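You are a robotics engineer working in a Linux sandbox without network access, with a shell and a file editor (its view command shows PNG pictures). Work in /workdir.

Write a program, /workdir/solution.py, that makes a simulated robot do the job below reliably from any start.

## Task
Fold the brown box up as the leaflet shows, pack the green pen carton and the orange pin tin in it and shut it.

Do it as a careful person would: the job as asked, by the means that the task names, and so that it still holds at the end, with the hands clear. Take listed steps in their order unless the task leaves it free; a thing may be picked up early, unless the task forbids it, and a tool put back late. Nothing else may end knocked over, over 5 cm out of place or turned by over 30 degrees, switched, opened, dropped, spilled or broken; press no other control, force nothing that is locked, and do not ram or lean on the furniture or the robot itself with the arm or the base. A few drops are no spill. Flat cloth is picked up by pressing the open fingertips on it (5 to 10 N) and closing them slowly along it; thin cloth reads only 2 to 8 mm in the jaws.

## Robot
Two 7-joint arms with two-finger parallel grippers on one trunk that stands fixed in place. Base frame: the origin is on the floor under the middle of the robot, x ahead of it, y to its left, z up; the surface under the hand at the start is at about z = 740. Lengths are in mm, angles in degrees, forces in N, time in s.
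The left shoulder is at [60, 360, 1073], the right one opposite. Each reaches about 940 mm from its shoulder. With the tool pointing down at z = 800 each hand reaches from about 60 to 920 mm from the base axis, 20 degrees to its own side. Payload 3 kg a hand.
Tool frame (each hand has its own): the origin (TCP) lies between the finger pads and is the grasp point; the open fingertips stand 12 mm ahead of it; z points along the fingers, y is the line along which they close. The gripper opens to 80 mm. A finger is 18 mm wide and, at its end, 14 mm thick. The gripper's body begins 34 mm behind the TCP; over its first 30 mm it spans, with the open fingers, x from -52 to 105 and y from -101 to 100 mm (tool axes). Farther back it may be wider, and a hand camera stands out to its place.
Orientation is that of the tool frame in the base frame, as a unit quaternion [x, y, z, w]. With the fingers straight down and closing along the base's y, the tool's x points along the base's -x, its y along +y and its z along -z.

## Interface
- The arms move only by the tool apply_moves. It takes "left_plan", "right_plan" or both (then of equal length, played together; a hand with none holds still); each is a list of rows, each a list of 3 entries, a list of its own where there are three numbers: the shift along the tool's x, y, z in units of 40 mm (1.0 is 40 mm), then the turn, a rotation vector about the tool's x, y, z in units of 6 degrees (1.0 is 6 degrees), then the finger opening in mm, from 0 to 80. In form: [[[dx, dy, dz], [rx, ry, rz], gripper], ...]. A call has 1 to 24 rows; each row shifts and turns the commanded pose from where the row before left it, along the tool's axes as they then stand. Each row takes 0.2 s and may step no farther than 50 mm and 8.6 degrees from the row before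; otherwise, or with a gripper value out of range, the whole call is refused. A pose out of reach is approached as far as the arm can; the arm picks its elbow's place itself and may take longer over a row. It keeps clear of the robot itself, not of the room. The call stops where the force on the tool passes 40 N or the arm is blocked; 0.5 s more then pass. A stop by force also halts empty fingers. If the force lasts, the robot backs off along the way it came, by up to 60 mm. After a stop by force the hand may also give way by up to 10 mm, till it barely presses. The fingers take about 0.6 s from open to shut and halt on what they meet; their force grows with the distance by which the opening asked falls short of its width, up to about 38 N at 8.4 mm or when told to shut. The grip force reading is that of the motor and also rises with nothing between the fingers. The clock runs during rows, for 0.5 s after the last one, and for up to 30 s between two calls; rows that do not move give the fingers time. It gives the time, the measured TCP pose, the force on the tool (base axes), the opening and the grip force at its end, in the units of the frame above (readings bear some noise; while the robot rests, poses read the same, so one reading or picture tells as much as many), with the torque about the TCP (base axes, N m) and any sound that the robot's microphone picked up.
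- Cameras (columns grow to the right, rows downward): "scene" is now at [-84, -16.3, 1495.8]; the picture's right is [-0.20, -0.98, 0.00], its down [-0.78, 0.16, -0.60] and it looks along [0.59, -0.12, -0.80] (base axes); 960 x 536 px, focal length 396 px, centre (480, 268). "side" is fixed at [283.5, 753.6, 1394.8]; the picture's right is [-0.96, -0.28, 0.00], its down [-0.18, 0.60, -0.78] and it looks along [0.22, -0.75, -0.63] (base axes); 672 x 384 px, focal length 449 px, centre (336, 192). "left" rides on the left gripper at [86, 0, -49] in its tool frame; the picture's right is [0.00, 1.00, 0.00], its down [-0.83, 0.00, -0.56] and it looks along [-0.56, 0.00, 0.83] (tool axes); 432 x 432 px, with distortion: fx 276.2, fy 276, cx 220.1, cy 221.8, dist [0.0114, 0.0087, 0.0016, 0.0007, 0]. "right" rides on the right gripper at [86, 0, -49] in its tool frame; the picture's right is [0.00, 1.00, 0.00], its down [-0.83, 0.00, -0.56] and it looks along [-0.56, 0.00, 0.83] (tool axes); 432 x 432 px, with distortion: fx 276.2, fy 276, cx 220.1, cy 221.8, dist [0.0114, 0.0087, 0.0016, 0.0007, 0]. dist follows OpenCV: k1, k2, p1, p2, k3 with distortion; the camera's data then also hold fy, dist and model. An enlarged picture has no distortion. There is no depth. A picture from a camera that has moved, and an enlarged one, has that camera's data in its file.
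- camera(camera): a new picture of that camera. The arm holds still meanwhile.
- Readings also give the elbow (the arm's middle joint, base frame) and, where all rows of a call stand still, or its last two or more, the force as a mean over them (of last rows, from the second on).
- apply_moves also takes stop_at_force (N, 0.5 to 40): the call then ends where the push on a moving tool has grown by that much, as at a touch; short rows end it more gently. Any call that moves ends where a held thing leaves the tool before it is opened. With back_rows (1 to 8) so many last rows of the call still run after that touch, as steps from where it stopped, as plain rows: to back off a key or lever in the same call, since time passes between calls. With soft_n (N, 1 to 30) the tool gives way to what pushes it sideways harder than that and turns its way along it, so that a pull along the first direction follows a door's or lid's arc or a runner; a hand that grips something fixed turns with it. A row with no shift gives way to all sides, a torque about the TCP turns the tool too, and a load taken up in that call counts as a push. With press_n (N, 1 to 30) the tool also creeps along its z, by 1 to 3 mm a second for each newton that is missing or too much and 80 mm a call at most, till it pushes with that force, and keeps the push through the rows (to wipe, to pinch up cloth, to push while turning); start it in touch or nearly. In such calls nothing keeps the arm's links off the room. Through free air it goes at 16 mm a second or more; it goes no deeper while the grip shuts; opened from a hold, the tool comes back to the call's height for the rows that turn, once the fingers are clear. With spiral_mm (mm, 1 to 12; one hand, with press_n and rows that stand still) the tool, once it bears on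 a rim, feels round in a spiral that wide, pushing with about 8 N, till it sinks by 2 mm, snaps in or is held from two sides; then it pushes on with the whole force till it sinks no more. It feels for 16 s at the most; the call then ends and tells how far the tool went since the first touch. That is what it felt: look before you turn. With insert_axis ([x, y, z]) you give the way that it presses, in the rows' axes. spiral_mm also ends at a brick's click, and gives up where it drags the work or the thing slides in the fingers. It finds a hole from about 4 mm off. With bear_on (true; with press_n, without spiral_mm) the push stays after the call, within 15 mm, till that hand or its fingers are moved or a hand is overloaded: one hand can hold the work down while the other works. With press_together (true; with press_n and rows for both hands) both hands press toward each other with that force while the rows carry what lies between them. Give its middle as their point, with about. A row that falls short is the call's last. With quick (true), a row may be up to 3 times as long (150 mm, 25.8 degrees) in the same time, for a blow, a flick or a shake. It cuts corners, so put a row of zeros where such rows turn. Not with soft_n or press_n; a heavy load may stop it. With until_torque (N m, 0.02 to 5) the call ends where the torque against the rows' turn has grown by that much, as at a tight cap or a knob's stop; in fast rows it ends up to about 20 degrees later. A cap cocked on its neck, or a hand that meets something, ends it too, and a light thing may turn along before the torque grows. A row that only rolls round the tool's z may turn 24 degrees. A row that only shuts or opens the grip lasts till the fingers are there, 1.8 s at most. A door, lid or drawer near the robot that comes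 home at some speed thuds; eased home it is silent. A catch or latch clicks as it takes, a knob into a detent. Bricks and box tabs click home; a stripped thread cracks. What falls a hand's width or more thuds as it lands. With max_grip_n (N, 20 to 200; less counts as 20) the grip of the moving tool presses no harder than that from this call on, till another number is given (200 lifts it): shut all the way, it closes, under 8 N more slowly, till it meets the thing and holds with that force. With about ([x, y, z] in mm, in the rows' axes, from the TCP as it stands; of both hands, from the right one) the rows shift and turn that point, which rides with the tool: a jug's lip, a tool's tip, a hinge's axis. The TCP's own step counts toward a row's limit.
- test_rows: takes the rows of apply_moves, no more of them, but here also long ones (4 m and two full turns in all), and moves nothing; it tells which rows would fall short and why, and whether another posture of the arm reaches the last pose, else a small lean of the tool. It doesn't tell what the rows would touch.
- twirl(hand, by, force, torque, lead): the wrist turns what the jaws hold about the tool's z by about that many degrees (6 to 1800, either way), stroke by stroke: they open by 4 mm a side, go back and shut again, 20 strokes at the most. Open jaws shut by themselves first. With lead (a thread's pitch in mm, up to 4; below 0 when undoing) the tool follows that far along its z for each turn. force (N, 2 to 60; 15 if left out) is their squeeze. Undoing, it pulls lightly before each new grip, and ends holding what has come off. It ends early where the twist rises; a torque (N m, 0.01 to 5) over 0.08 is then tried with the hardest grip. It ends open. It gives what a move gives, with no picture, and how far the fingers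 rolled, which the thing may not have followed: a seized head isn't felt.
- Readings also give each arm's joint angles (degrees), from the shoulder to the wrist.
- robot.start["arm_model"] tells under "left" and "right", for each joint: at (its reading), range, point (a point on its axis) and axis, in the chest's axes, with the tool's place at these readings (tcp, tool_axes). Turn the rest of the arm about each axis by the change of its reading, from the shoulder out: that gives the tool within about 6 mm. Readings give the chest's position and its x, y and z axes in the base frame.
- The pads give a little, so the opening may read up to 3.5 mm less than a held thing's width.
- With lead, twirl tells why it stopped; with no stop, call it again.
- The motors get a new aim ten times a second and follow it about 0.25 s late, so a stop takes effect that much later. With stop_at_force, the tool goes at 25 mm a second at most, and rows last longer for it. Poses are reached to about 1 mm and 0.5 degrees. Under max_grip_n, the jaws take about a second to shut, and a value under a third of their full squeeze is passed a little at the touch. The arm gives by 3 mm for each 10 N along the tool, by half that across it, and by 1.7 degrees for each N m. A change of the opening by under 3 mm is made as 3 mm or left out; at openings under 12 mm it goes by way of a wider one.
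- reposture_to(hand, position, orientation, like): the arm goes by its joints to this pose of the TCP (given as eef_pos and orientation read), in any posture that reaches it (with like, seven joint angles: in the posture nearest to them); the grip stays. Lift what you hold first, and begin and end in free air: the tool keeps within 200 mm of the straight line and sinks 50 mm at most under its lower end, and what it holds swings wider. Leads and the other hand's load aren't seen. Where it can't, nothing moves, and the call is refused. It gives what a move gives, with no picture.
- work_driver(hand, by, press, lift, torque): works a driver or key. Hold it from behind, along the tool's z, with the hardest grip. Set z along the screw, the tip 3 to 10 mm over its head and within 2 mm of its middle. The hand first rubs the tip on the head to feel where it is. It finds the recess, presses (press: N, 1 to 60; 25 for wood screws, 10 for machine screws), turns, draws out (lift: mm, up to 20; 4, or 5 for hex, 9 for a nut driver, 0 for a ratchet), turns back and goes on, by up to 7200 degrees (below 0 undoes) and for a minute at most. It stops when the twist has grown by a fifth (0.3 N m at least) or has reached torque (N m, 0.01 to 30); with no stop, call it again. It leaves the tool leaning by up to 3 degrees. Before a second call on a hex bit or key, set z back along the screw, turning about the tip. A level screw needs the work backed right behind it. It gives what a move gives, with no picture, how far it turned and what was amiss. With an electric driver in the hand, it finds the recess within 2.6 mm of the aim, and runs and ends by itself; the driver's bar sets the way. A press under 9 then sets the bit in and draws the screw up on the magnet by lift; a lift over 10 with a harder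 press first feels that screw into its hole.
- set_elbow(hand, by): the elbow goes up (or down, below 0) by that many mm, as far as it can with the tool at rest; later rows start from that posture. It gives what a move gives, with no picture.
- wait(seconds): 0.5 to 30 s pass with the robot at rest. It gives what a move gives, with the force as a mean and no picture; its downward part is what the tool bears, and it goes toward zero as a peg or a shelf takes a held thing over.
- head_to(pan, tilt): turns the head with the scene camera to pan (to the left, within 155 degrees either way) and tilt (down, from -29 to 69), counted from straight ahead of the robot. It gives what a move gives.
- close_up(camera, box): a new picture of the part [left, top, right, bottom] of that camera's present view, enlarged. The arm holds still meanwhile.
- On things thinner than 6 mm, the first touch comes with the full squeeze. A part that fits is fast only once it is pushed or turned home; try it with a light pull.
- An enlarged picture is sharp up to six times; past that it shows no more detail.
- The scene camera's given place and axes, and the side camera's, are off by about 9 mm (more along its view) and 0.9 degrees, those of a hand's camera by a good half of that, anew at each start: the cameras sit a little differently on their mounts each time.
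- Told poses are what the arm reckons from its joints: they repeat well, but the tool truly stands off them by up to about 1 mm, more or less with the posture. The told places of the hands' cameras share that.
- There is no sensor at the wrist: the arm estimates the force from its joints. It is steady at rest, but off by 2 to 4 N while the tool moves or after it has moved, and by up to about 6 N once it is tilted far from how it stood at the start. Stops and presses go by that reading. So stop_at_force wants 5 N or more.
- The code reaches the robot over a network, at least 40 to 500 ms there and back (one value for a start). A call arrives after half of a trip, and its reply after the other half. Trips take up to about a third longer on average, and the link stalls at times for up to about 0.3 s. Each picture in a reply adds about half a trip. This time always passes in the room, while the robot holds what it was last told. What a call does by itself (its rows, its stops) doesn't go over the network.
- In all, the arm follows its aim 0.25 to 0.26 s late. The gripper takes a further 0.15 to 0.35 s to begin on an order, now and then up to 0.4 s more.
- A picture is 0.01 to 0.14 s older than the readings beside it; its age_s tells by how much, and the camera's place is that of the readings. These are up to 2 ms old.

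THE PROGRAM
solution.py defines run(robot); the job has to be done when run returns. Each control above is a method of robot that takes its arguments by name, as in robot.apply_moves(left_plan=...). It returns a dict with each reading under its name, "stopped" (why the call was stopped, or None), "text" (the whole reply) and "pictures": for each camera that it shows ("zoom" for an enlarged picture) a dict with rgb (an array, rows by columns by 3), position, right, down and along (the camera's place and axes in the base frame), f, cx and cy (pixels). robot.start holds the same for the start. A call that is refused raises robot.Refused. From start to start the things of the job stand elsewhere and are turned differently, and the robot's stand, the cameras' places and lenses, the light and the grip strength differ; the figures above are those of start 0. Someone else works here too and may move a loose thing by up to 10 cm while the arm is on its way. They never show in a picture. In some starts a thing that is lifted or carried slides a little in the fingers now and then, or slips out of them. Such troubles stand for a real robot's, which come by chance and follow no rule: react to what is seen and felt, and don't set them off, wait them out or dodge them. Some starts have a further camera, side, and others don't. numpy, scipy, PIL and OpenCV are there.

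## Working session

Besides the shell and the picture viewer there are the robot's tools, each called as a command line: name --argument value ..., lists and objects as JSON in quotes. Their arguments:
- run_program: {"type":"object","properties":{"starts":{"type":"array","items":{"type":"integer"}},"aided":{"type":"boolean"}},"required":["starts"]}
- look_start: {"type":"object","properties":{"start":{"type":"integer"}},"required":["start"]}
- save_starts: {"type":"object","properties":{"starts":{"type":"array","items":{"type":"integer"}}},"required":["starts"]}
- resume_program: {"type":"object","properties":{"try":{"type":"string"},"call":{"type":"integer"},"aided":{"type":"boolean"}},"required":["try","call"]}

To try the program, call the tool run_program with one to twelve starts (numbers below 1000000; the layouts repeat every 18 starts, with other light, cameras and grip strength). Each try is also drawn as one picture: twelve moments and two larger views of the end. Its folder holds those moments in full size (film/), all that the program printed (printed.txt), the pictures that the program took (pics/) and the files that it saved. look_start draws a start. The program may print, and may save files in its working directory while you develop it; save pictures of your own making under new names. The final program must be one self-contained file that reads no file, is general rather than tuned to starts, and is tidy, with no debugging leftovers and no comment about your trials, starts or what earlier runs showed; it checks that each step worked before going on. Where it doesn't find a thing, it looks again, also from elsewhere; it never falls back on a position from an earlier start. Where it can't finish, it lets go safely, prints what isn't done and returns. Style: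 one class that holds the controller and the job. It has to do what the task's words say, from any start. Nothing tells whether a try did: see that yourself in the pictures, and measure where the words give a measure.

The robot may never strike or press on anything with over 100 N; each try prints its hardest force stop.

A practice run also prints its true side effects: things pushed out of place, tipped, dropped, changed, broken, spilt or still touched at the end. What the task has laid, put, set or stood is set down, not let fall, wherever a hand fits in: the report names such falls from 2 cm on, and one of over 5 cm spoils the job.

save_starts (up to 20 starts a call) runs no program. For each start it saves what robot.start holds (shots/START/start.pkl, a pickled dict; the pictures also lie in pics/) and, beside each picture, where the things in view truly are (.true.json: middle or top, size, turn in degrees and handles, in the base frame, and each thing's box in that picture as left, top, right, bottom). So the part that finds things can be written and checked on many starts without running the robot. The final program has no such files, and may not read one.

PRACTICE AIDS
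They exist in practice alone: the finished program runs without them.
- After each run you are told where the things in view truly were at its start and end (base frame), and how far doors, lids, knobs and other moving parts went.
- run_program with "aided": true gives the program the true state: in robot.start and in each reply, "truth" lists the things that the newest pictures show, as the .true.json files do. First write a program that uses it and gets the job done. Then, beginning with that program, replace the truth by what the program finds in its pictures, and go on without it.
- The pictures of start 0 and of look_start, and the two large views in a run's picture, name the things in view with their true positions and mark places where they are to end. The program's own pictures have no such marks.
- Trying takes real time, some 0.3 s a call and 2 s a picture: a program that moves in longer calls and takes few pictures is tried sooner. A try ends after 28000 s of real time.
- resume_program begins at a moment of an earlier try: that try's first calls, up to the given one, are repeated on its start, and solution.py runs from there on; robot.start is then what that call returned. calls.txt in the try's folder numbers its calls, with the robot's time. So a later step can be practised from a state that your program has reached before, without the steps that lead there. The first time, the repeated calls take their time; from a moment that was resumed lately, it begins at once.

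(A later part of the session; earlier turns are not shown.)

```bash
cd /workdir && cat src/c_see.py src/d_room.py; cat dev/log.py; cat b.sh sm.sh lg.sh
```

```text
    # ------------------------------------------------------------ seeing

    def picture(self, camera):
        """A new picture. A hand's own fingers get no vote in it, as they mirror the table's colour."""
        view = develop(camera, self.call("camera", camera=camera)["pictures"][camera])
        for side in (-1, 1) if camera in HANDS else ():
            finger = (FINGER + self.now[f"{camera}_opening"] / 2 * EY) * (1, side, 1)
            covered = paint(np.zeros(view.card.shape, np.uint8), self.project(view, carried(self.tcp(camera), finger)))
            view.vote[covered > 0] = 0
        return view

    def camera_pose(self, view):
        mount = self.mount[view.camera]
        return view.pose @ pose(mount[:3], rot(mount[3:], 1))

    def project(self, view, points):
        camera = self.camera_pose(view)
        rays = (points - camera[:3, 3]) @ camera[:3, :3] @ view.lens.T
        return rays[..., :2] / np.maximum(rays[..., 2:], 20)

    def from_above(self, view, image):
        """An image as it falls on the map of the table."""
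        pixels = self.project(view, np.dstack([MAP_POINTS, empty_map() + TABLE])).astype(np.float32)
        return cv2.remap(image.astype(np.float32), pixels[..., 0], pixels[..., 1], cv2.INTER_LINEAR)

    def silhouette(self, view):
        """The pixels that the box should cover, as it is now thought to lie and to be folded."""
        canvas = np.zeros(view.card.shape, np.uint8)
        for name, transform in panel_frames(self.place, self.angle).items():
            paint(canvas, self.project(view, carried(transform, PANELS[name].solid)))
        return canvas

    def rims(self, view, names):
        """Points on these panels' rims: their panel, their place on it, their pixel and its outward normal."""
        frames, found = panel_frames(self.place, self.angle), []
        for name in names:
            points, along, outward = PANELS[name].rim.transpose(1, 0, 2)
            middle, ahead, beyond, above = (self.project(view, carried(frames[name], points + shift))
                                            for shift in (0, along, outward, EZ))
            normals = (ahead - middle)[:, ::-1] * (1, -1)
            normals *= (np.sign(((beyond - middle) * normals).sum(1)) / (np.hypot(*normals.T) + 1e-9))[:, None]
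            points = points + np.sign(((above - middle) * normals).sum(1))[:, None] * CARD / 2 * EZ
            pixels = self.project(view, carried(frames[name], points))
            shown = np.all((pixels > 5) & (pixels < np.array(view.card.shape[::-1]) - 6), 1)
            found.append([part[shown] for part in (np.full(len(points), list(PANELS).index(name)),
                                                   points, pixels, normals)])
        return [np.concatenate(parts) for parts in zip(*found)]

    def contour(self, view):
        """Those rim points that lie on the box's silhouette."""
        rims, covered = self.rims(view, PANELS), self.silhouette(view)
        outer = sum(sample(covered, rims[2] + out * rims[3]) for out in (2.5, 5)) < 0.5
        return [part[outer] for part in rims]

    def likeness(self, view, names=()):
        """How well the model covers the brown in a picture, and these panels' rims lie on edges."""
        score = float((self.silhouette(view) * view.vote).sum())
        if names:
            _, _, pixels, normals = self.rims(view, names)
            contrast = abs(sample(view.light, pixels + 3 * normals) - sample(view.light, pixels - 3 * normals))
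            score += 60 * np.minimum(contrast, 0.4)[sample(view.vote, pixels) != 0].sum()
        return score

    def scan(self, view, names):
        """Tries every angle of each of these panels and keeps the best."""
        def score(angles):
            self.angle.update(angles)
            return self.likeness(view, list(angles))

        for name in names:
            self.angle.update(max(bendings(name), key=score))

    def placed(self, owners, points):
        """Points, each given on its own panel, in the base frame."""
        frames = panel_frames(self.place, self.angle)
        frames = np.array([frames[name] for name in PANELS])[owners]
        return np.einsum("nij,nj->ni", frames[:, :3, :3], points) + frames[:, :3, 3]

    def align(self, view, names=(), width=4):
        """Takes the nearby place that has the most of the outline on edges, leaving out what hangs on these panels."""
        owners, points, _, normals = self.contour(view)
        steady = np.array([not hangs_on(name, names) for name in PANELS])[owners]
        points = carried(np.linalg.inv(frame(self.place)), self.placed(owners, points)[steady])
        places = self.place + NEARBY
        pixels = self.project(view, np.insert(spread(places, points), 2, points[:, 2] + TABLE, axis=2))
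        inside, outside = (sample(view.vote, pixels + out * normals[steady]) for out in (-width, width))
        self.place = places[np.argmax((inside - outside).sum(1) - 0.15 * shifted(places, self.place))]

    def fit(self, views, cameras=()):
        """Fits the box's place, its bent creases and these cameras' mounts to the card's edges."""
        bent = [name for name, angle in self.angle.items() if angle or self.angle.get(PANELS[name].parent, 0) > 45]
        values = np.concatenate([self.place, [self.angle[name] for name in bent], *map(self.mount.get, cameras)])
        expected = np.append(values[:3 + len(bent)], np.zeros(6 * len(cameras)))
        trust = 1 / np.array([200, 200, 60] + [4] * len(bent) + [6, 6, 15, 0.6, 0.6, 0.6] * len(cameras)) ** 2

        def adopt(values):
            self.place = values[:3]
            self.angle.update(zip(bent, values[3:]))
            self.mount.update(zip(cameras, values[3 + len(bent):].reshape(-1, 6)))

        def errors(values):
            adopt(values)
            return np.concatenate([((self.project(view, self.placed(owners, points)) - pixels) * normals).sum(1)
                                   for view, owners, points, pixels, normals in edges])

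        for reach in (30, 20, 12, 8, 5, 4) if cameras else (14, 9, 6, 4, 4):
            edges = []
            for view in views:
                owners, points, pixels, normals = self.contour(view)
                offsets, found = card_edges(view, pixels, normals, reach)
                edges.append((view, owners[found], points[found], (pixels + offsets[:, None] * normals)[found],
                              normals[found]))
            error, change = errors(values), np.zeros(len(values))
            slopes = np.array([(errors(values + 0.02 * unit) - error) / 0.02 for unit in np.eye(len(values))])
            for _ in range(8):
                weighted = slopes / (4 + 4 * (5 * (error + change @ slopes) / reach) ** 2) ** (1 if cameras else 1.5)
                change = -np.linalg.solve(weighted @ slopes.T + np.diag(trust),
                                          weighted @ error + trust * (values - expected))
            values = values + change
            adopt(values)

    def agrees(self, view, tolerance=0.2):
        """Whether card lies just inside the model's silhouette and none just outside, where that can be seen."""
        _, _, pixels, normals = self.contour(view)
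        inside, outside = (sample(view.vote, pixels + out * normals) for out in (-3, 3))
        right, wrong = ((inside > 0.5) & (outside < 0)).sum(), ((inside < -0.7) | (outside > 0.7)).sum()
        return right > 25 and wrong < tolerance * right

    def match(self, view, names=()):
        """Brings the model into line with a picture, after these panels were worked on."""
        expected = self.place
        self.align(view, names)
        for _ in range(2):
            self.scan(view, names)
            self.fit([view])
        return self.agrees(view, 0.4 if shifted(self.place, expected) < 8 else 0.2)

    def search(self, view):
        """Looks for the box, as it is now folded, all over the table."""
        votes, best = self.from_above(view, view.vote), (0, None)
        middle = np.array([450.0, 100.0])
        left, top = cells(middle).astype(int)
        for yaw in range(-180, 180, 5):
            self.place = np.array([*middle, yaw])
            shape = self.from_above(view, self.silhouette(view))
            kernel = np.pad(2 * shape - cv2.dilate(shape, np.ones((13, 13))), 125)[top:top + 251, left:left + 251]
            scores = cv2.filter2D(votes, -1, kernel, borderType=cv2.BORDER_CONSTANT)
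            if scores.max() > best[0]:
                best = scores.max(), np.array([*MAP_POINTS.reshape(-1, 2)[scores.argmax()], yaw])
        if best[1] is not None:
            self.place = best[1]
            self.match(view)
        return best[1] is not None

    def overview(self, pan=5):
        """A picture of the whole table, with the arms out of the way."""
        self.park(*HANDS)
        self.call("head_to", pan=pan, tilt=53)
        return self.picture("scene")

    def view_from(self, hand, position, turn, opening=80, place=None):
        self.hop(hand, np.array(position, float), turn, opening, over=position[2], place=place)
        return self.picture(hand)

    def look(self, hand, *names):
        """Measures the box with a hand's camera; if it isn't as expected, looks for it from afar first."""
        stand = (0, -115, 200) if hand == "right" else (0, 290 if self.angle["left back ear"] > 45 else 200, 200)
        holder = self.working - {hand}
        for pan in (5, -15, 25, None):
            place, angles = self.place, dict(self.angle)
            view = self.view_from(hand, stand, ACROSS[hand], 0)
            if self.match(view, names):
                if holder - self.working:
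                    raise InterruptedError("the other hand had to let go")
                return view
            self.place, self.angle = place, angles
            if pan is not None:
                view = self.overview(pan)
                if not self.match(view, names) and not self.search(view):
                    self.place, self.angle = place, angles
        raise RuntimeError("the box can't be made out")

    def calibrate(self, hand, overview):
        """Learns from the flat blank's outline how a hand's camera and the head's sit on their mounts."""
        side = OUTWARD[hand]
        views = [self.view_from(hand, (x, 68 + side * y, height), rot(EZ, -side * yaw) @ ALONG)
                 for x, y, height, yaw in ((0, 185, 260, 90), (30, 95, 160, 90), (-50, 60, 200, 0))]
        self.park(hand)
        self.align(views[0], width=10)
        self.fit([overview, *views], ["scene", hand])
        return all(map(self.agrees, [overview, *views]))

    def find_blank(self):
        """Finds the flat blank, and calibrates the cameras on it."""
        for pan in (5, -15, 25):
            self.mount = {camera: np.zeros(6) for camera in self.mount}
            view = self.overview(pan)
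            if self.search(view) and all(self.calibrate(hand, view) for hand in HANDS):
                return True
        return False

    def spot(self, view, name):
        """The place of one of the goods in a picture, or None, and its outline's misfit there; under 1 is good."""
        camera, solid = self.camera_pose(view), GOODS[name].solid
        mask = cv2.morphologyEx(view.masks[name].astype(np.uint8), cv2.MORPH_CLOSE, np.ones((5, 5)))
        fan = np.array([(rot(EZ, angle) @ EX)[:2] for angle in range(0, 360, 10)]).T

        def errors(place, pixels):
            excess = (self.project(view, carried(frame(place, 1), solid)) @ fan).max(0) - (pixels @ fan).max(0)
            return excess - np.clip(excess.mean(), -1, 2.5)

        best = (np.inf, None)
        for blob in sorted(cv2.findContours(mask, cv2.RETR_EXTERNAL, cv2.CHAIN_APPROX_NONE)[0], key=len)[-8:]:
            pixels = blob[:, 0].astype(float)
            rays = np.c_[pixels, np.ones(len(pixels))] @ np.linalg.inv(view.lens).T @ camera[:3, :3].T
            depths = (TABLE + 12 - camera[2, 3]) / np.minimum(rays[:, 2], -0.05)
            middle, size, yaw = cv2.minAreaRect((camera[:3, 3] + depths[:, None] * rays)[:, :2].astype(np.float32))
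            if min(size) < 15 or max(size) > 190 or sample(self.support, cells([middle]))[0] < -30:
                continue
            scale = depths.mean() / view.lens[0, 0]
            result = least_squares(errors, [*middle, yaw + 90 * (size[0] < size[1])], args=(pixels,),
                                   loss="soft_l1", max_nfev=30)
            misfit = np.sqrt(np.mean(result.fun ** 2)) * scale / (1.5 + scale)
            if misfit < best[0]:
                best = misfit, result.x
        return best[::-1]

    def survey(self):
        """Maps the table top and what stands on it, and finds the goods."""
        view = self.overview()
        table = (self.from_above(view, view.table) > 0.5).astype(np.uint8)
        own, card = (self.from_above(view, image) > 0.3 for image in (self.silhouette(view), view.card))
        _, labels, stats, _ = cv2.connectedComponentsWithStats(cv2.morphologyEx(table, cv2.MORPH_OPEN, np.ones((5, 5))))
        large = [label for label in range(1, len(stats)) if stats[label, cv2.CC_STAT_AREA] > 1500]
        if not large:
            return False
        top = paint(empty_map(), np.argwhere(np.isin(labels, large))[:, ::-1])
        self.support = -distance_to(top)
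        for name in GOODS:
            place, _ = self.spot(view, name)
            if place is not None:
                self.goods[name] = place
                shape = paint(np.zeros(view.card.shape, np.uint8),
                              self.project(view, carried(frame(place), GOODS[name].solid)))
                own |= self.from_above(view, shape) > 0.5
        others = (self.support > 9) & (table == 0) & (distance_to(own) > np.where(card, 40, 12))
        self.clear = distance_to(cv2.morphologyEx(others.astype(np.uint8), cv2.MORPH_OPEN, np.ones((3, 3))))
        return True

    # ------------------------------------------------------------ making room

    def clearance(self, places, points):
        """How far points of a thing stay from what stands on the table; the leaflet leans back by half its height."""
        return sample(self.clear, cells(spread(places, points) - 0.5 * points[:, 2:] * (1, 0))).min(-1)

    def margin(self, name, places):
        """The least of clearance, support and reach that a step has with the box at these places."""
        room = STATIONS[name]
        margins = [self.clearance(places, room.points), least(self.support, places, room.support)]
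        wrists = [(hand, spread(places, [wrist])[..., 0, :]) for hand, wrist in room.wrists]
        margins += [reach_margin(hand, wrist) for hand, wrist in wrists]
        margins += [arm_margin(hand, wrist, point) for (hand, wrist), (other, point) in product(wrists, wrists)
                    if other != hand]
        margins += [shifted(places, place) - 50 for step, place in self.dead_ends if step == name]
        return np.min(margins, 0)

    def standing_sides(self):
< truncated lines 268-288 >
... distance map of the area that the card and the fingertips cover along a route."""
        area, previous = empty_map(), self.place
        for name, place in route.items():
            room = STATIONS[name]
            paint(area, cells(spread(place, room.points[room.points[:, 2] < 25])))
            paint(area, cells(spread([previous, place], room.outline).reshape(-1, 2)))
            previous = place
        return distance_to(area)

    def make_room(self, *names):
        """Puts goods that are in the way aside, and shifts the box to where the first of these steps can be done."""
        self.station = None
        for _ in range(3):
            route = self.route(names)
            for item in GOODS:
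                if item in self.goods and least(self.swept(route), self.goods[item], GOODS[item].outline) < 5:
                    self.insist(f"putting the {item} aside", lambda: self.put_aside(item, route))
            if np.array_equal(route[names[0]], self.place):
                break
            self.drag(route[names[0]])
        if self.margin(names[0], self.place) < -25:
            raise RuntimeError("there is no room to work")
        self.station = names[0]

    def pinch(self, hand, position, turn, thickness):
        """Takes a standing wall lightly between the fingers."""
        self.hop(hand, position, turn, 40)
        self.grip(hand, thickness - 3)
        if not thickness - 2 < self.now[f"{hand}_opening"] < thickness + 5:
            raise InterruptedError("the wall isn't in the fingers")

    def drag(self, goal):
        """Slides the box by its front wall or, while that still lies flat, by a side wall."""
        grips = [("right", *FRONT_GRIP)] if self.clicks >= 2 else [
            (hand, np.array([SIDES[side] * HALF_X, 0, 30]), ACROSS[hand], CARD)
            for side, hand in product(self.standing_sides(), HANDS)]
        hand, position, turn, thickness = max(
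            grips, key=lambda grip: reach_margin(grip[0], spread([self.place, goal], [grip[1]])).min())
        self.park(OTHER[hand])
        self.look(hand)
        self.pinch(hand, position, turn, thickness)
        self.move(hand, self.at(position + EZ, turn), self.at(position + EZ, turn, goal), self.at(position, turn, goal),
                  step=10, turn=2, hold=2)
        self.place = goal
        self.grip(hand, 40)
        self.look(hand)

    # ------------------------------------------------------------ the goods

    def locate(self, name):
        """Measures one of the goods from right above it; if it isn't there, looks round for it."""
        elsewhere = [(0, -60, 260), (0, -260, 260), (180, -260, 260), (-120, -260, 260)]
        self.park("left")
        for tries, stand in enumerate([None] * 4 + elsewhere + [None] * 3):
            if name in self.goods:
                x, y, _ = self.goods.pop(name)
                view = self.view_from("right", (0, 0, 120), ALONG, place=(x, y, 0))
                place, misfit = self.spot(view, name)
                if place is not None:
                    self.goods[name] = place
                    if misfit < 1 + tries / 4 and np.hypot(place[0] - x, place[1] - y) < 30:
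                        return place
            else:
                view = self.overview() if stand is None else self.view_from("right", stand, ALONG)
                place, _ = self.spot(view, name)
                if place is not None:
                    self.goods[name] = place
        raise RuntimeError(f"the {name} can't be found")

    def grasp_margin(self, name, places, box):
        """How clear a hand on one of the goods stays of other things, of the other one and of the box's walls."""
        hull = hand_hull(GRASP_HEIGHT * EZ, ALONG, GOODS[name].width + 16)
        walls = paint(empty_map(), cells(spread(box, band(HALF_X + 3, -HALF_Y - 3, HALF_Y))))
        margins = [self.clearance(places, hull * (1, 1, 0.3)), reach_margin("right", places[:, :2], 790)]
        if self.standing_sides() or box is not self.place:
            margins.append(least(distance_to(walls), places, hull[:8]))
        for other in self.goods.keys() - {name}:
            taken = distance_to(paint(empty_map(), cells(spread(self.goods[other], GOODS[other].outline))))
            margins.append(least(taken, places, np.vstack([GOODS[name].outline, hull[:4, :2]])) - 5)
        return np.min(margins, 0)

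    def pick(self, name):
        """Takes one of the goods, just located, with the right hand, and tells the hand's place."""
        x, y, yaw = self.goods[name]
        yaws = [(yaw + 45) % 180 - 45] if name == CARTON else range(-30, 121, 15)
        places = np.array([(x, y, yaw) for yaw in yaws], float)
        place = places[np.argmax(np.minimum(self.grasp_margin(name, places, self.place), 20)
                                 - 0.02 * abs(places[:, 2] - 45))]
        inside = self.in_box(name, 0) and self.angle["front wall"] > 45
        self.hop("right", 32 * EZ, ALONG, GOODS[name].width + (10 if inside else 16), place=place)
        if self.move("right", self.at((13 if inside else GRASP_HEIGHT + 1) * EZ, ALONG, place), step=4, feel=12):
            raise InterruptedError("the fingers met something")
        self.grip("right", GOODS[name].width - 8)
        if not self.holds(name):
            raise InterruptedError(f"the {name} isn't in the fingers")
        return place

    def holds(self, name):
        return abs(self.now["right_opening"] - GOODS[name].width + 1.5) < 4

    def lower(self, name, place, height):
        """Brings what the right hand holds to a place, and tells whether it gets down to this height there."""
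        over = 80 if self.standing_sides() else 36
        with suppress(InterruptedError):
            self.hop("right", over * EZ, ALONG, over=over, place=place)
            if self.holds(name):
                self.move("right", self.at(height * EZ, ALONG, place), step=4, feel=10)
                return self.tip("right", measured=True)[0][2] < height + 12
        return False

    def carry(self, name, goal, height):
        """Sets one of the goods down at a goal or, if something is in the way, back where it lay."""
        origin = self.pick(name)
        self.carrying = True
        if not self.lower(name, goal, height) and self.holds(name):
            self.lower(name, origin, GRASP_HEIGHT)
        self.carrying = False
        self.goods[name] = np.append(self.tcp("right")[:2, 3], goal[2])
        self.grip("right", GOODS[name].width + 10)
        self.rise("right")

    def put_aside(self, name, route):
        """Sets one of the goods down clear of the box's route, unless it is clear or no place is better."""
        area, outline = self.swept(route), GOODS[name].outline
        gap = least(area, self.locate(name), outline)
        places = np.array(list(product(range(240, 840, 12), range(-420, int(route["lid"][1]) + 70, 12),
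                                       range(-30, 121, 15))), float)
        safety = np.minimum(least(self.support, places, outline) - 10, self.grasp_margin(name, places, route["lid"]))
        room = np.min([least(area, places, outline) - 10, safety, 6 * safety], 0)
        effort = np.linalg.norm(places[:, :2] - self.goods[name][:2], axis=1)
        place = places[np.argmax(np.minimum(room, 20) - 0.02 * effort)]
        if gap >= 5 or least(area, place, outline) < gap + 10:
            return True
        self.carry(name, place, GRASP_HEIGHT + 0.5)
        return np.linalg.norm(place[:2] - self.locate(name)[:2]) < 20

    def in_box(self, name, margin):
        """Whether one of the goods lies within the walls, by this margin."""
        outline = np.c_[spread(self.goods[name], GOODS[name].outline), np.zeros(len(GOODS[name].outline))]
        x, y, _ = carried(np.linalg.inv(frame(self.place)), outline).T
        return abs(x).max() < 92 - margin and -76 + margin < y.min() and y.max() < 80 - margin

    def pack(self, name):
        """Lays one of the goods in the box: the carton toward the front, the tin behind it."""
        y, yaw = (-17, 0) if name == CARTON else (36, 90)
        self.look("right")
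        self.locate(name)
        if not self.in_box(name, 5):
            self.carry(name, [*spread(self.place, [(0, y)])[0], self.place[2] + yaw], 13)
            self.look("right")
            self.locate(name)
        if self.in_box(name, 5):
            del self.goods[name]
        return name not in self.goods



import pickle, time, traceback, os
np.set_printoptions(precision=1, suppress=True, linewidth=220)
RESUME = None
LAST = None
exec(open('/workdir/dev/conf.py').read())
def truth_pose(tr):
    b=tr['brown box']; pts=[((0,0),b['centre'][:2])]
    for n,p in {'back wall':(0,81.5),'front wall':(0,-81.5),'left side':(-91.5,0),'right side':(91.5,0),'lid':(0,136.6),'lid flap':(0,289.7)}.items():
        if n in tr and tr[n]['pivot'][2]<743 and abs(tr.get('back wall',{'now':0})['now'] if 'lid' in n else 0)<2: pts.append((p,tr[n]['pivot'][:2]))
    if len(pts)<3: return np.r_[b['centre'][:2],b['yaw']]
    A=np.array([p for p,_ in pts],float);B=np.array([p for _,p in pts],float);a=A-A.mean(0);c=B-B.mean(0)
    t=np.arctan2((a[:,0]*c[:,1]-a[:,1]*c[:,0]).sum(),(a*c).sum());R=rot(EZ,np.degrees(t))[:2,:2]
    return np.r_[B.mean(0)-R@A.mean(0),np.degrees(t)]
def short(n): return ''.join(w[0] for w in (n.split() if isinstance(n,str) else [n[0],'side',n[1]])).upper()
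class Logged(BoxJob):
    def __init__(s,robot):
        super().__init__(robot); s.n=0; s.T={}; s.fresh={}; s.depth=0; s.f=open('log.txt','w',buffering=1); s.views=[]; s.first=0; s.npic=0
        if RESUME:
            d=pickle.load(open(RESUME,'rb')); s.__dict__.update(d)
    def log(s,*a): print('%4d %6.1f'%(s.n,s.now.get('t',0)),'  '*s.depth+' '.join(map(str,a)),file=s.f)
    def call(s,control,**k):
        s.n+=1
        try: r=super().call(control,**k)
        except s.robot.Refused as e:
            s.n-=1; s.log('REFUSED',control,str(e)[:200]); raise
        if r.get('truth'):
            s.fresh={t['name'].replace('brown box ',''):t for t in r['truth']}; s.T.update(s.fresh)
        x=[l for l in r['text'].split('\n') if l and not l.startswith(('t:','left_','right_','chest','head ','left joints','right joints','stopped in row','stops so far'))]
        if control!='camera' and x: s.log('!',' | '.join(x)[:260])
        if r.get('stopped'): s.log('STOP',r['stopped'][:80],[np.round(r[h+'_contact_force']).tolist() for h in HANDS])
        if control=='reposture_to': s.log('posture',k['hand'],np.round(r[k['hand']+'_joint angles']))
        if control=='camera': s.views.append((s.n,k['camera'],r['pictures'][k['camera']],s.fresh,s.place.copy(),dict(s.angle)))
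        return r
    def play(s,paths,**k):
        r=super().play(paths,**k)
        if s.fresh and 'brown box' in s.fresh:
            cur={n:t['now'] for n,t in s.fresh.items() if n in s.angle}; last=s.__dict__.setdefault('lastang',{})
            ch={n:a for n,a in cur.items() if abs(a-last.get(n,0))>2.5}; last.update(ch); b=s.fresh['brown box']; bp=np.r_[b['centre'][:2],b['yaw'],b['tilt']]
            moved=np.abs(bp-s.__dict__.get('lastpos',bp*0)).max()>1.5
            if moved: s.lastpos=bp
            if ch or moved: s.log('~',' '.join('%s=%.0f'%(short(n),a) for n,a in sorted(ch.items())),bp if moved else '')
        for h in paths:
            d,a=apart(s.aim[h],s.tcp(h)); F=np.array(s.now[h+'_contact_force'])
            if d>3.5 or a>2.5 or np.linalg.norm(F)>8 or VERBOSE:
                s.log('.',h[0],'cmd',s.tip(h)[0],'off',s.tip(h,True)[0]-s.tip(h)[0],'a%.1f'%a,'F',np.round(rot(EZ,-s.place[2])@F),'o',s.now[h+'_opening'],'g%.0f'%s.now[h+'_gripper_force'],*(['j',np.round(s.now[h+'_joint angles'])] if d>3.5 and np.linalg.norm(F)<6 else []))
        return r
    def state(s):
        o='est %s '%s.place+' '.join('%s=%.0f'%(short(n),a) for n,a in s.angle.items() if abs(a)>.5)
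        if 'brown box' in s.fresh:
            o+=' | err %s '%(s.place-truth_pose(s.fresh))+' '.join('%s=%.0f'%(short(n),t['now']) for n,t in s.fresh.items() if n in s.angle and (abs(t['now']-s.angle[n])>3))
        return o
    def match(s,view,names=()):
        r=super().match(view,names); s.log('match',view.camera,r,s.state()); return r
    def spot(s,view,name):
        p,w=super().spot(view,name); t=s.fresh.get(name)
        s.log('spot',view.camera,name[-3:],p,w,*(['true',t['centre'],t['yaw']] if t else [])); return p,w
    def route(s,first):
        r=super().route(first); last=None; o=[]
        for n,p in r.items():
            if p is not last: o.append(str(np.round(p)))
            o.append('%s%.0f'%(short(n),s.margin(n,p))); last=p
        s.log('route',*o); return r
    def steps(s):
        out=[]
        for i,(w,f) in enumerate(super().steps()):
            def g(i=i,w=w,f=f):
                d={k:v for k,v in s.__dict__.items() if k not in('robot','now','f','views')}; d['first']=i; d['depth']=0
                if not os.path.exists(f'state{i}.pkl'): pickle.dump(d,open(f'state{i}.pkl','wb'))
                s.log(f'==== {i} {w}'); r=f(); s.log('=>',r,s.state()); return r
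            out.append((w,g))
        return out[s.first:LAST]
def wrap(name):
    old=getattr(BoxJob,name)
    def new(s,*a,**k):
        s.log('>',name,*[x for x in a if isinstance(x,(str,int,float)) or (isinstance(x,(np.ndarray,list,tuple)) and np.ndim(x)==1)]); s.depth+=1
        try: r=old(s,*a,**k)
        except InterruptedError as e: s.log('interrupted:',str(e)[:70]); raise
        finally: s.depth-=1
        if r is not None and name in('push_edge','touch','lift_front_wall'): s.log('  =',r)
        return r
    setattr(Logged,name,new)
for _n in 'withdraw hold push_edge lift fold fold_ear drag pick lower put_aside lift_front_wall curl_front_wall roll_front_wall seat_front_wall pinch search'.split(): wrap(_n)
def run(robot):
    j=Logged(robot)
    try: j.run()
    except Exception: print(traceback.format_exc()[-1500:])
    j.log('mount',j.mount)
    if SAVE: pickle.dump(j.views,open('views.pkl','wb'))
    print('calls',j.n,'t',j.now.get('t'))
#!/bin/sh
# b.sh [dev files]: builds solution.py
cat src/a_model.py src/b_move.py src/c_see.py src/d_room.py src/e_fold.py "$@" > solution.py
python -m py_compile solution.py
#!/bin/sh
# sm.sh run-prefix : troubles per try
for r in runs/$1_start*; do echo "--- ${r#runs/}"; grep "====\|STOP.*limit\|STOP.*block\|interrupted\|False\|withdraw\|REFUSED\|thud" $r/log.txt | sed -E 's/^ *([0-9]+) +[0-9.]+/\1/; s/ +/ /g; s/the force on the tool passed its limit/LIMIT/; s/stopped in //; s/ est .*//; s/ \(t.*//' | cut -c1-90 | awk '/====/{printf "[%s@%s] ", $3, $1; next} {printf "\n   %s ", $0}'; echo; done
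#!/bin/sh
# lg.sh run from-pattern lines : compact log
awk -v p="$2" '$0~p{q=1} q' runs/$1/log.txt | grep -v "route\|posture\|\. l cmd.*o 79" | sed -E 's/ (LS|RS|LFE|RFE|LBE|RBE)=(8[3-9]|9[0-4])//g; s/^ *([0-9]+) +[0-9.]+/\1/; s/  +/ /g; s/the force on the tool passed its limit/LIMIT/; s/stopped in //' | cut -c1-${4:-135} | head -$3
```

run_program --starts '[371,361,374,375,376,377]' --aided true

```text
start 371: the program ran to its end; ended at 1029 s after 496 calls; force stops 1, the hardest at 40 N; side effects: none; picture: runs/074_start371/film.png
truly, at the start (base frame, mm): brown box middle [427.0, 126.0, 742.0], turned 6.0 degrees; green pen carton middle [414.0, -157.0, 749.0], turned 171.0 degrees; brown box inside top [426.0, 128.0, 743.0], turned 6.0 degrees; orange pin tin middle [575.0, -66.0, 749.0], turned -119.0 degrees; brown box back wall middle [415.0, 234.0, 742.0], turned to -0.1 degrees (shut 90.0, open 0.0); brown box right back ear middle [533.0, 246.0, 742.0], turned to -0.0 degrees (shut 90.0, open 0.0); brown box lid middle [403.0, 338.0, 742.0], turned to 0.1 degrees (shut 90.0, open 0.0); brown box right lid wing middle [510.0, 353.0, 742.0], turned to -0.0 degrees (shut 90.0, open 0.0); brown box right side middle [545.0, 139.0, 742.0], turned to -0.0 degrees (shut 90.0, open 0.0); brown box left back ear middle [297.0, 220.0, 742.0], turned to -0.0 degrees (shut 90.0, open 0.0); brown box left lid wing middle [295.0, 329.0, 742.0], turned to -0.0 degrees (shut 90.0, open 0.0); box leaflet middle [721.0, 205.0, 873.0], turned -91.0 degrees; brown box lid flap middle [392.0, 437.0, 741.0], turned to -0.0 degrees (shut 90.0, open 0.0); brown box left side middle [308.0, 113.0, 742.0], turned to -0.0 degrees (shut 90.0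, open 0.0); brown box front wall middle [438.0, 17.0, 742.0], turned to 0.0 degrees (shut 90.0, open 0.0); brown box right front ear middle [557.0, 32.0, 742.0], turned to 0.0 degrees (shut 90.0, open 0.0)
truly, at the end (base frame, mm): brown box middle [431.0, -138.0, 741.0], turned -1.0 degrees; green pen carton middle [431.0, -155.0, 752.0], turned 179.0 degrees; brown box inside top [431.0, -136.0, 743.0], turned -1.0 degrees; orange pin tin middle [433.0, -102.0, 752.0], turned -150.0 degrees; thumb nut middle [580.0, 650.0, 747.0], turned 90.0 degrees; brown box wall top middle [430.0, -216.0, 796.0], turned to 91.1 degrees (shut 90.0, open 0.0); die spring middle [660.0, 650.0, 752.0], turned 90.0 degrees; brown box front wall middle [430.0, -220.0, 769.0], turned to 89.5 degrees (shut 90.0, open 0.0); brown box left front ear middle [369.0, -215.0, 768.0], turned to 89.6 degrees (shut 90.0, open 0.0); brown box inner wall middle [430.0, -212.0, 769.0], turned to 88.1 degrees (shut 90.0, open 0.0); brown box lid flap middle [430.0, -208.0, 772.0], turned to 87.1 degrees (shut 90.0, open 0.0); brown box right front ear middle [492.0, -217.0, 769.0], turned to 89.6 degrees (shut 90.0, open 0.0)
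truly, parts that move: brown box back wall turns from 90 (shut) to 0 (open) degrees: -0.1 at the start, -0.2 to 90.6 on the way, 87.7 at the end; brown box right back ear turns from 90 (shut) to 0 (open) degrees: -0 at the start, -44.4 to 165.4 on the way, 89.5 at the end; brown box lid turns from 90 (shut) to 0 (open) degrees: 0.1 at the start, -0.8 to 92.7 on the way, 92.7 at the end; brown box right lid wing turns from 90 (shut) to 0 (open) degrees: -0 at the start, -0 to 160.9 on the way, 93.3 at the end; brown box right side turns from 90 (shut) to 0 (open) degrees: -0 at the start, -0 to 151 on the way, 89.7 at the end; brown box left back ear turns from 90 (shut) to 0 (open) degrees: -0 at the start, -51.6 to 161.4 on the way, 89.5 at the end; brown box left lid wing turns from 90 (shut) to 0 (open) degrees: -0 at the start, -0.2 to 163.6 on the way, 95.5 at the end; brown box lid flap turns from 90 (shut) to 0 (open) degrees: -0 at the start, -0.1 to 109.3 on the way, 87.1 at the end
The box is folded, packed and shut.
calls 495 t 1028.5

start 361: the program ran to its end; ended at 843 s after 378 calls; force stops 0; side effects: none; picture: runs/074_start361/film.png
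truly, at the start (base frame, mm): brown box middle [479.0, 23.0, 741.0], turned 1.0 degrees; green pen carton middle [638.0, -214.0, 749.0], turned 41.0 degrees; brown box inside top [479.0, 25.0, 743.0], turned 1.0 degrees; orange pin tin middle [756.0, -207.0, 749.0], turned 170.0 degrees; brown box inner wall middle [483.0, -148.0, 741.0], turned to -0.0 degrees (shut 90.0, open 0.0); brown box wall top middle [482.0, -117.0, 741.0], turned to -0.0 degrees (shut 90.0, open 0.0); brown box right lid wing middle [583.0, 242.0, 741.0], turned to 0.0 degrees (shut 90.0, open 0.0); box leaflet middle [852.0, 182.0, 873.0], turned -82.0 degrees; brown box right back ear middle [596.0, 133.0, 741.0], turned to 0.0 degrees (shut 90.0, open 0.0); brown box front wall middle [482.0, -86.0, 741.0], turned to -0.0 degrees (shut 90.0, open 0.0); brown box right front ear middle [601.0, -82.0, 741.0], turned to -0.0 degrees (shut 90.0, open 0.0); brown box lid middle [475.0, 236.0, 741.0], turned to 0.0 degrees (shut 90.0, open 0.0); brown box back wall middle [477.0, 132.0, 741.0], turned to -0.0 degrees (shut 90.0, open 0.0); brown box left front ear middle [363.0, -87.0, 741.0], turned to -0.0 degrees (shut 90.0, open 0.0); brown box right side middle [599.0, 25.0, 741.0], turned to -0.0 degrees (shut 90.0, open 0.0); brown box lid flap middle [473.0, 335.0, 741.0], turned to 0.0 degrees (shut 90.0, open 0.0)
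truly, at the end (base frame, mm): brown box middle [490.0, -96.0, 741.0], turned 0.0 degrees; green pen carton middle [490.0, -113.0, 752.0], turned 0.0 degrees; brown box inside top [490.0, -94.0, 743.0], turned 0.0 degrees; orange pin tin middle [491.0, -62.0, 752.0], turned -149.0 degrees; thumb nut middle [680.0, 600.0, 747.0], turned 90.0 degrees
truly, parts that move: brown box inner wall turns from 90 (shut) to 0 (open) degrees: -0 at the start, -0 to 130.6 on the way, 94.4 at the end; brown box wall top turns from 90 (shut) to 0 (open) degrees: -0 at the start, -0 to 91.2 on the way, 84.9 at the end; brown box right lid wing turns from 90 (shut) to 0 (open) degrees: 0 at the start, 0 to 163.6 on the way, 95.9 at the end; brown box right back ear turns from 90 (shut) to 0 (open) degrees: 0 at the start, -31 to 161.9 on the way, 89.5 at the end; brown box front wall turns from 90 (shut) to 0 (open) degrees: -0 at the start, -0 to 90.5 on the way, 89.5 at the end; brown box right front ear turns from 90 (shut) to 0 (open) degrees: -0 at the start, -31.1 to 153.9 on the way, 89.6 at the end; brown box lid turns from 90 (shut) to 0 (open) degrees: 0 at the start, -0.7 to 94.2 on the way, 94.2 at the end; brown box back wall turns from 90 (shut) to 0 (open) degrees: -0 at the start, -0.1 to 90.6 on the way, 87.8 at the end
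The box is folded, packed and shut.
calls 378 t 842.4

start 374: the program ran to its end; ended at 804 s after 394 calls; force stops 0; side effects: none; picture: runs/074_start374/film.png
truly, at the start (base frame, mm): brown box middle [580.0, 28.0, 741.0], turned -13.0 degrees; green pen carton middle [502.0, -152.0, 752.0], turned 168.0 degrees; brown box inside top [580.0, 29.0, 743.0], turned -13.0 degrees; orange pin tin middle [712.0, -192.0, 749.0], turned 134.0 degrees; brown box inner wall middle [542.0, -139.0, 741.0], turned to 0.0 degrees (shut 90.0, open 0.0); brown box wall top middle [548.0, -109.0, 741.0], turned to -0.0 degrees (shut 90.0, open 0.0); brown box front wall middle [555.0, -79.0, 741.0], turned to -0.0 degrees (shut 90.0, open 0.0); brown box back wall middle [604.0, 134.0, 741.0], turned to 0.0 degrees (shut 90.0, open 0.0); brown box lid middle [627.0, 236.0, 741.0], turned to 0.0 degrees (shut 90.0, open 0.0); brown box right front ear middle [672.0, -104.0, 742.0], turned to -0.0 degrees (shut 90.0, open 0.0); brown box left front ear middle [440.0, -51.0, 742.0], turned to -0.0 degrees (shut 90.0, open 0.0); brown box right back ear middle [720.0, 106.0, 741.0], turned to 0.0 degrees (shut 90.0, open 0.0); brown box left back ear middle [488.0, 159.0, 741.0], turned to 0.0 degrees (shut 90.0, open 0.0); brown box right lid wing middle [734.0, 215.0, 741.0], turned to 0.0 degrees (shut 90.0, open 0.0); brown box left lid wing middle [523.0, 263.0, 741.0], turned to 0.0 degrees (shut 90.0, open 0.0); brown box right side middle [696.0, 1.0, 742.0], turned to -0.0 degrees (shut 90.0, open 0.0)
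truly, at the end (base frame, mm): brown box middle [501.0, -79.0, 741.0], turned -3.0 degrees; green pen carton middle [500.0, -97.0, 752.0], turned 177.0 degrees; brown box inside top [501.0, -78.0, 743.0], turned -3.0 degrees; orange pin tin middle [503.0, -43.0, 752.0], turned 171.0 degrees; thumb nut middle [680.0, 650.0, 747.0], turned 90.0 degrees
truly, parts that move: brown box inner wall turns from 90 (shut) to 0 (open) degrees: 0 at the start, -1.4 to 129.4 on the way, 93.3 at the end; brown box wall top turns from 90 (shut) to 0 (open) degrees: -0 at the start, -0.6 to 90.5 on the way, 86 at the end; brown box front wall turns from 90 (shut) to 0 (open) degrees: -0 at the start, -0.1 to 90.6 on the way, 89.5 at the end; brown box back wall turns from 90 (shut) to 0 (open) degrees: 0 at the start, -0.2 to 90.6 on the way, 87.8 at the end; brown box lid turns from 90 (shut) to 0 (open) degrees: 0 at the start, -0.6 to 93.5 on the way, 93.5 at the end; brown box right front ear turns from 90 (shut) to 0 (open) degrees: -0 at the start, -36.4 to 155.3 on the way, 89.6 at the end; brown box left front ear turns from 90 (shut) to 0 (open) degrees: -0 at the start, -42.5 to 156.1 on the way, 89.6 at the end; brown box right back ear turns from 90 (shut) to 0 (open) degrees: 0 at the start, -36.3 to 164.7 on the way, 89.6 at the end
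The box is folded, packed and shut.
calls 394 t 803.9

start 375: the program ran to its end; ended at 989 s after 502 calls; force stops 5, the hardest at 49 N; side effects: none; picture: runs/074_start375/film.png
truly, at the start (base frame, mm): brown box middle [449.0, 3.0, 742.0], turned -20.0 degrees; green pen carton middle [443.0, -193.0, 752.0], turned -118.0 degrees; brown box inside top [450.0, 4.0, 743.0], turned -20.0 degrees; orange pin tin middle [616.0, -180.0, 749.0], turned -162.0 degrees; brown box lid middle [523.0, 203.0, 741.0], turned to 0.0 degrees (shut 90.0, open 0.0); brown box back wall middle [487.0, 105.0, 741.0], turned to 0.0 degrees (shut 90.0, open 0.0); brown box left lid wing middle [423.0, 244.0, 741.0], turned to 0.0 degrees (shut 90.0, open 0.0); brown box left back ear middle [375.0, 145.0, 741.0], turned to 0.0 degrees (shut 90.0, open 0.0); brown box right lid wing middle [626.0, 168.0, 741.0], turned to 0.0 degrees (shut 90.0, open 0.0); brown box right back ear middle [598.0, 62.0, 741.0], turned to 0.0 degrees (shut 90.0, open 0.0); brown box lid flap middle [558.0, 296.0, 741.0], turned to 0.0 degrees (shut 90.0, open 0.0); brown box left side middle [337.0, 44.0, 742.0], turned to -0.0 degrees (shut 90.0, open 0.0); brown box right front ear middle [523.0, -140.0, 742.0], turned to -0.0 degrees (shut 90.0, open 0.0); brown box inner wall middle [389.0, -157.0, 741.0], turned to 0.0 degrees (shut 90.0, open 0.0); brown box right side middle [561.0, -39.0, 742.0], turned to 0.0 degrees (shut 90.0, open 0.0); brown box wall top middle [400.0, -129.0, 741.0], turned to 0.0 degrees (shut 90.0, open 0.0)
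truly, at the end (base frame, mm): brown box middle [536.0, -148.0, 741.0], turned -1.0 degrees; green pen carton middle [537.0, -161.0, 752.0], turned 179.0 degrees; brown box inside top [536.0, -146.0, 743.0], turned -1.0 degrees; orange pin tin middle [539.0, -101.0, 752.0], turned -118.0 degrees; thumb nut middle [580.0, 650.0, 747.0], turned 90.0 degrees; die spring middle [660.0, 650.0, 752.0], turned 90.0 degrees; brown box wall top middle [534.0, -226.0, 797.0], turned to 85.3 degrees (shut 90.0, open 0.0); brown box left front ear middle [473.0, -225.0, 768.0], turned to 89.6 degrees (shut 90.0, open 0.0); brown box front wall middle [534.0, -230.0, 769.0], turned to 89.5 degrees (shut 90.0, open 0.0); brown box inner wall middle [534.0, -222.0, 770.0], turned to 94.0 degrees (shut 90.0, open 0.0)
truly, parts that move: brown box lid turns from 90 (shut) to 0 (open) degrees: 0 at the start, -0.7 to 89.6 on the way, 54.3 at the end; brown box back wall turns from 90 (shut) to 0 (open) degrees: 0 at the start, -0.2 to 90.6 on the way, 52 at the end; brown box left lid wing turns from 90 (shut) to 0 (open) degrees: 0 at the start, 0 to 161.9 on the way, 95.1 at the end; brown box left back ear turns from 90 (shut) to 0 (open) degrees: 0 at the start, -49.2 to 162.6 on the way, 94.5 at the end; brown box right lid wing turns from 90 (shut) to 0 (open) degrees: 0 at the start, 0 to 162.4 on the way, 92.4 at the end; brown box right back ear turns from 90 (shut) to 0 (open) degrees: 0 at the start, -41.8 to 162.9 on the way, 94.9 at the end; brown box lid flap turns from 90 (shut) to 0 (open) degrees: 0 at the start, -0.1 to 112.1 on the way, 45.1 at the end; brown box left side turns from 90 (shut) to 0 (open) degrees: -0 at the start, -0 to 152.2 on the way, 91.4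 at the end
Stopped: shutting the lid failed. Not done: shutting the lid.
calls 501 t 989.4

start 376: the program ran to its end; ended at 879 s after 423 calls; force stops 0; side effects: none; picture: runs/074_start376/film.png
truly, at the start (base frame, mm): brown box middle [478.0, 103.0, 741.0], turned -8.0 degrees; green pen carton middle [551.0, -151.0, 749.0], turned -4.0 degrees; brown box inside top [478.0, 105.0, 743.0], turned -8.0 degrees; orange pin tin middle [674.0, -100.0, 749.0], turned 89.0 degrees; brown box back wall middle [494.0, 211.0, 741.0], turned to -0.0 degrees (shut 90.0, open 0.0); brown box lid middle [509.0, 314.0, 741.0], turned to 0.0 degrees (shut 90.0, open 0.0); brown box left lid wing middle [403.0, 334.0, 741.0], turned to 0.0 degrees (shut 90.0, open 0.0); brown box left back ear middle [376.0, 227.0, 741.0], turned to 0.0 degrees (shut 90.0, open 0.0); brown box lid flap middle [524.0, 413.0, 741.0], turned to 0.0 degrees (shut 90.0, open 0.0); brown box right lid wing middle [617.0, 302.0, 741.0], turned to 0.0 degrees (shut 90.0, open 0.0); brown box right back ear middle [611.0, 192.0, 741.0], turned to 0.0 degrees (shut 90.0, open 0.0); brown box left side middle [360.0, 121.0, 741.0], turned to 0.0 degrees (shut 90.0, open 0.0); brown box inner wall middle [453.0, -65.0, 741.0], turned to -0.0 degrees (shut 90.0, open 0.0); brown box right front ear middle [580.0, -20.0, 741.0], turned to -0.0 degrees (shut 90.0, open 0.0); brown box right side middle [596.0, 86.0, 741.0], turned to 0.0 degrees (shut 90.0, open 0.0); brown box wall top middle [458.0, -35.0, 741.0], turned to -0.0 degrees (shut 90.0, open 0.0)
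truly, at the end (base frame, mm): brown box middle [482.0, -7.0, 741.0], turned 2.0 degrees; green pen carton middle [482.0, -25.0, 752.0], turned 2.0 degrees; brown box inside top [481.0, -6.0, 743.0], turned 2.0 degrees; orange pin tin middle [480.0, 29.0, 752.0], turned 121.0 degrees; thumb nut middle [630.0, 700.0, 747.0], turned 90.0 degrees
truly, parts that move: brown box back wall turns from 90 (shut) to 0 (open) degrees: -0 at the start, -0.3 to 90.5 on the way, 87.8 at the end; brown box lid turns from 90 (shut) to 0 (open) degrees: 0 at the start, -0.5 to 93.5 on the way, 93.5 at the end; brown box left lid wing turns from 90 (shut) to 0 (open) degrees: 0 at the start, 0 to 164.1 on the way, 95.8 at the end; brown box left back ear turns from 90 (shut) to 0 (open) degrees: 0 at the start, -42.8 to 163.5 on the way, 89.5 at the end; brown box lid flap turns from 90 (shut) to 0 (open) degrees: 0 at the start, 0 to 106.1 on the way, 86.4 at the end; brown box right lid wing turns from 90 (shut) to 0 (open) degrees: 0 at the start, 0 to 161.8 on the way, 94.6 at the end; brown box right back ear turns from 90 (shut) to 0 (open) degrees: 0 at the start, -39.5 to 160.6 on the way, 89.5 at the end; brown box left side turns from 90 (shut) to 0 (open) degrees: 0 at the start, 0 to 150.6 on the way, 89.8 at the end
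The box is folded, packed and shut.
calls 423 t 878.8

start 377: the program ran to its end; ended at 1279 s after 602 calls; force stops 13, the hardest at 47 N; side effects: none; picture: runs/074_start377/film.png
truly, at the start (base frame, mm): brown box middle [448.0, 276.0, 741.0], turned -13.0 degrees; green pen carton middle [404.0, -44.0, 749.0], turned 102.0 degrees; brown box inside top [449.0, 278.0, 743.0], turned -13.0 degrees; orange pin tin middle [624.0, 46.0, 749.0], turned 79.0 degrees; brown box lid middle [497.0, 484.0, 741.0], turned to 0.0 degrees (shut 90.0, open 0.0); brown box back wall middle [473.0, 382.0, 741.0], turned to -0.0 degrees (shut 90.0, open 0.0); brown box left lid wing middle [392.0, 512.0, 741.0], turned to 0.0 degrees (shut 90.0, open 0.0); brown box right lid wing middle [603.0, 463.0, 741.0], turned to 0.0 degrees (shut 90.0, open 0.0); brown box left back ear middle [357.0, 408.0, 741.0], turned to 0.0 degrees (shut 90.0, open 0.0); brown box lid flap middle [519.0, 580.0, 741.0], turned to 0.0 degrees (shut 90.0, open 0.0); brown box right back ear middle [589.0, 354.0, 741.0], turned to 0.0 degrees (shut 90.0, open 0.0); brown box inner wall middle [410.0, 110.0, 741.0], turned to -0.0 degrees (shut 90.0, open 0.0); brown box wall top middle [417.0, 139.0, 741.0], turned to -0.0 degrees (shut 90.0, open 0.0); brown box left side middle [332.0, 303.0, 741.0], turned to 0.0 degrees (shut 90.0, open 0.0); brown box front wall middle [424.0, 169.0, 741.0], turned to -0.0 degrees (shut 90.0, open 0.0); brown box right side middle [564.0, 249.0, 741.0], turned to 0.0 degrees (shut 90.0, open 0.0)
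truly, at the end (base frame, mm): brown box middle [507.0, 39.0, 741.0], turned -1.0 degrees; green pen carton middle [507.0, 23.0, 752.0], turned -1.0 degrees; orange pin tin middle [507.0, 81.0, 752.0], turned 123.0 degrees; thumb nut middle [580.0, 800.0, 747.0], turned 90.0 degrees
truly, parts that move: brown box lid turns from 90 (shut) to 0 (open) degrees: 0 at the start, -0.9 to 87 on the way, 76.9 at the end; brown box back wall turns from 90 (shut) to 0 (open) degrees: -0 at the start, -0.4 to 90.6 on the way, 86.2 at the end; brown box left lid wing turns from 90 (shut) to 0 (open) degrees: 0 at the start, 0 to 163.5 on the way, 95.5 at the end; brown box right lid wing turns from 90 (shut) to 0 (open) degrees: 0 at the start, 0 to 160.6 on the way, 93.8 at the end; brown box left back ear turns from 90 (shut) to 0 (open) degrees: 0 at the start, -41.4 to 163.2 on the way, 89.4 at the end; brown box lid flap turns from 90 (shut) to 0 (open) degrees: 0 at the start, 0 to 107.2 on the way, 91 at the end; brown box right back ear turns from 90 (shut) to 0 (open) degrees: 0 at the start, -32.3 to 162.6 on the way, 89.5 at the end; brown box inner wall turns from 90 (shut) to 0 (open) degrees: -0 at the start, -1.1 to 109.8 on the way, 88 at the end
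Stopped: shutting the lid failed. Not done: shutting the lid.
calls 602 t 1278.7
```

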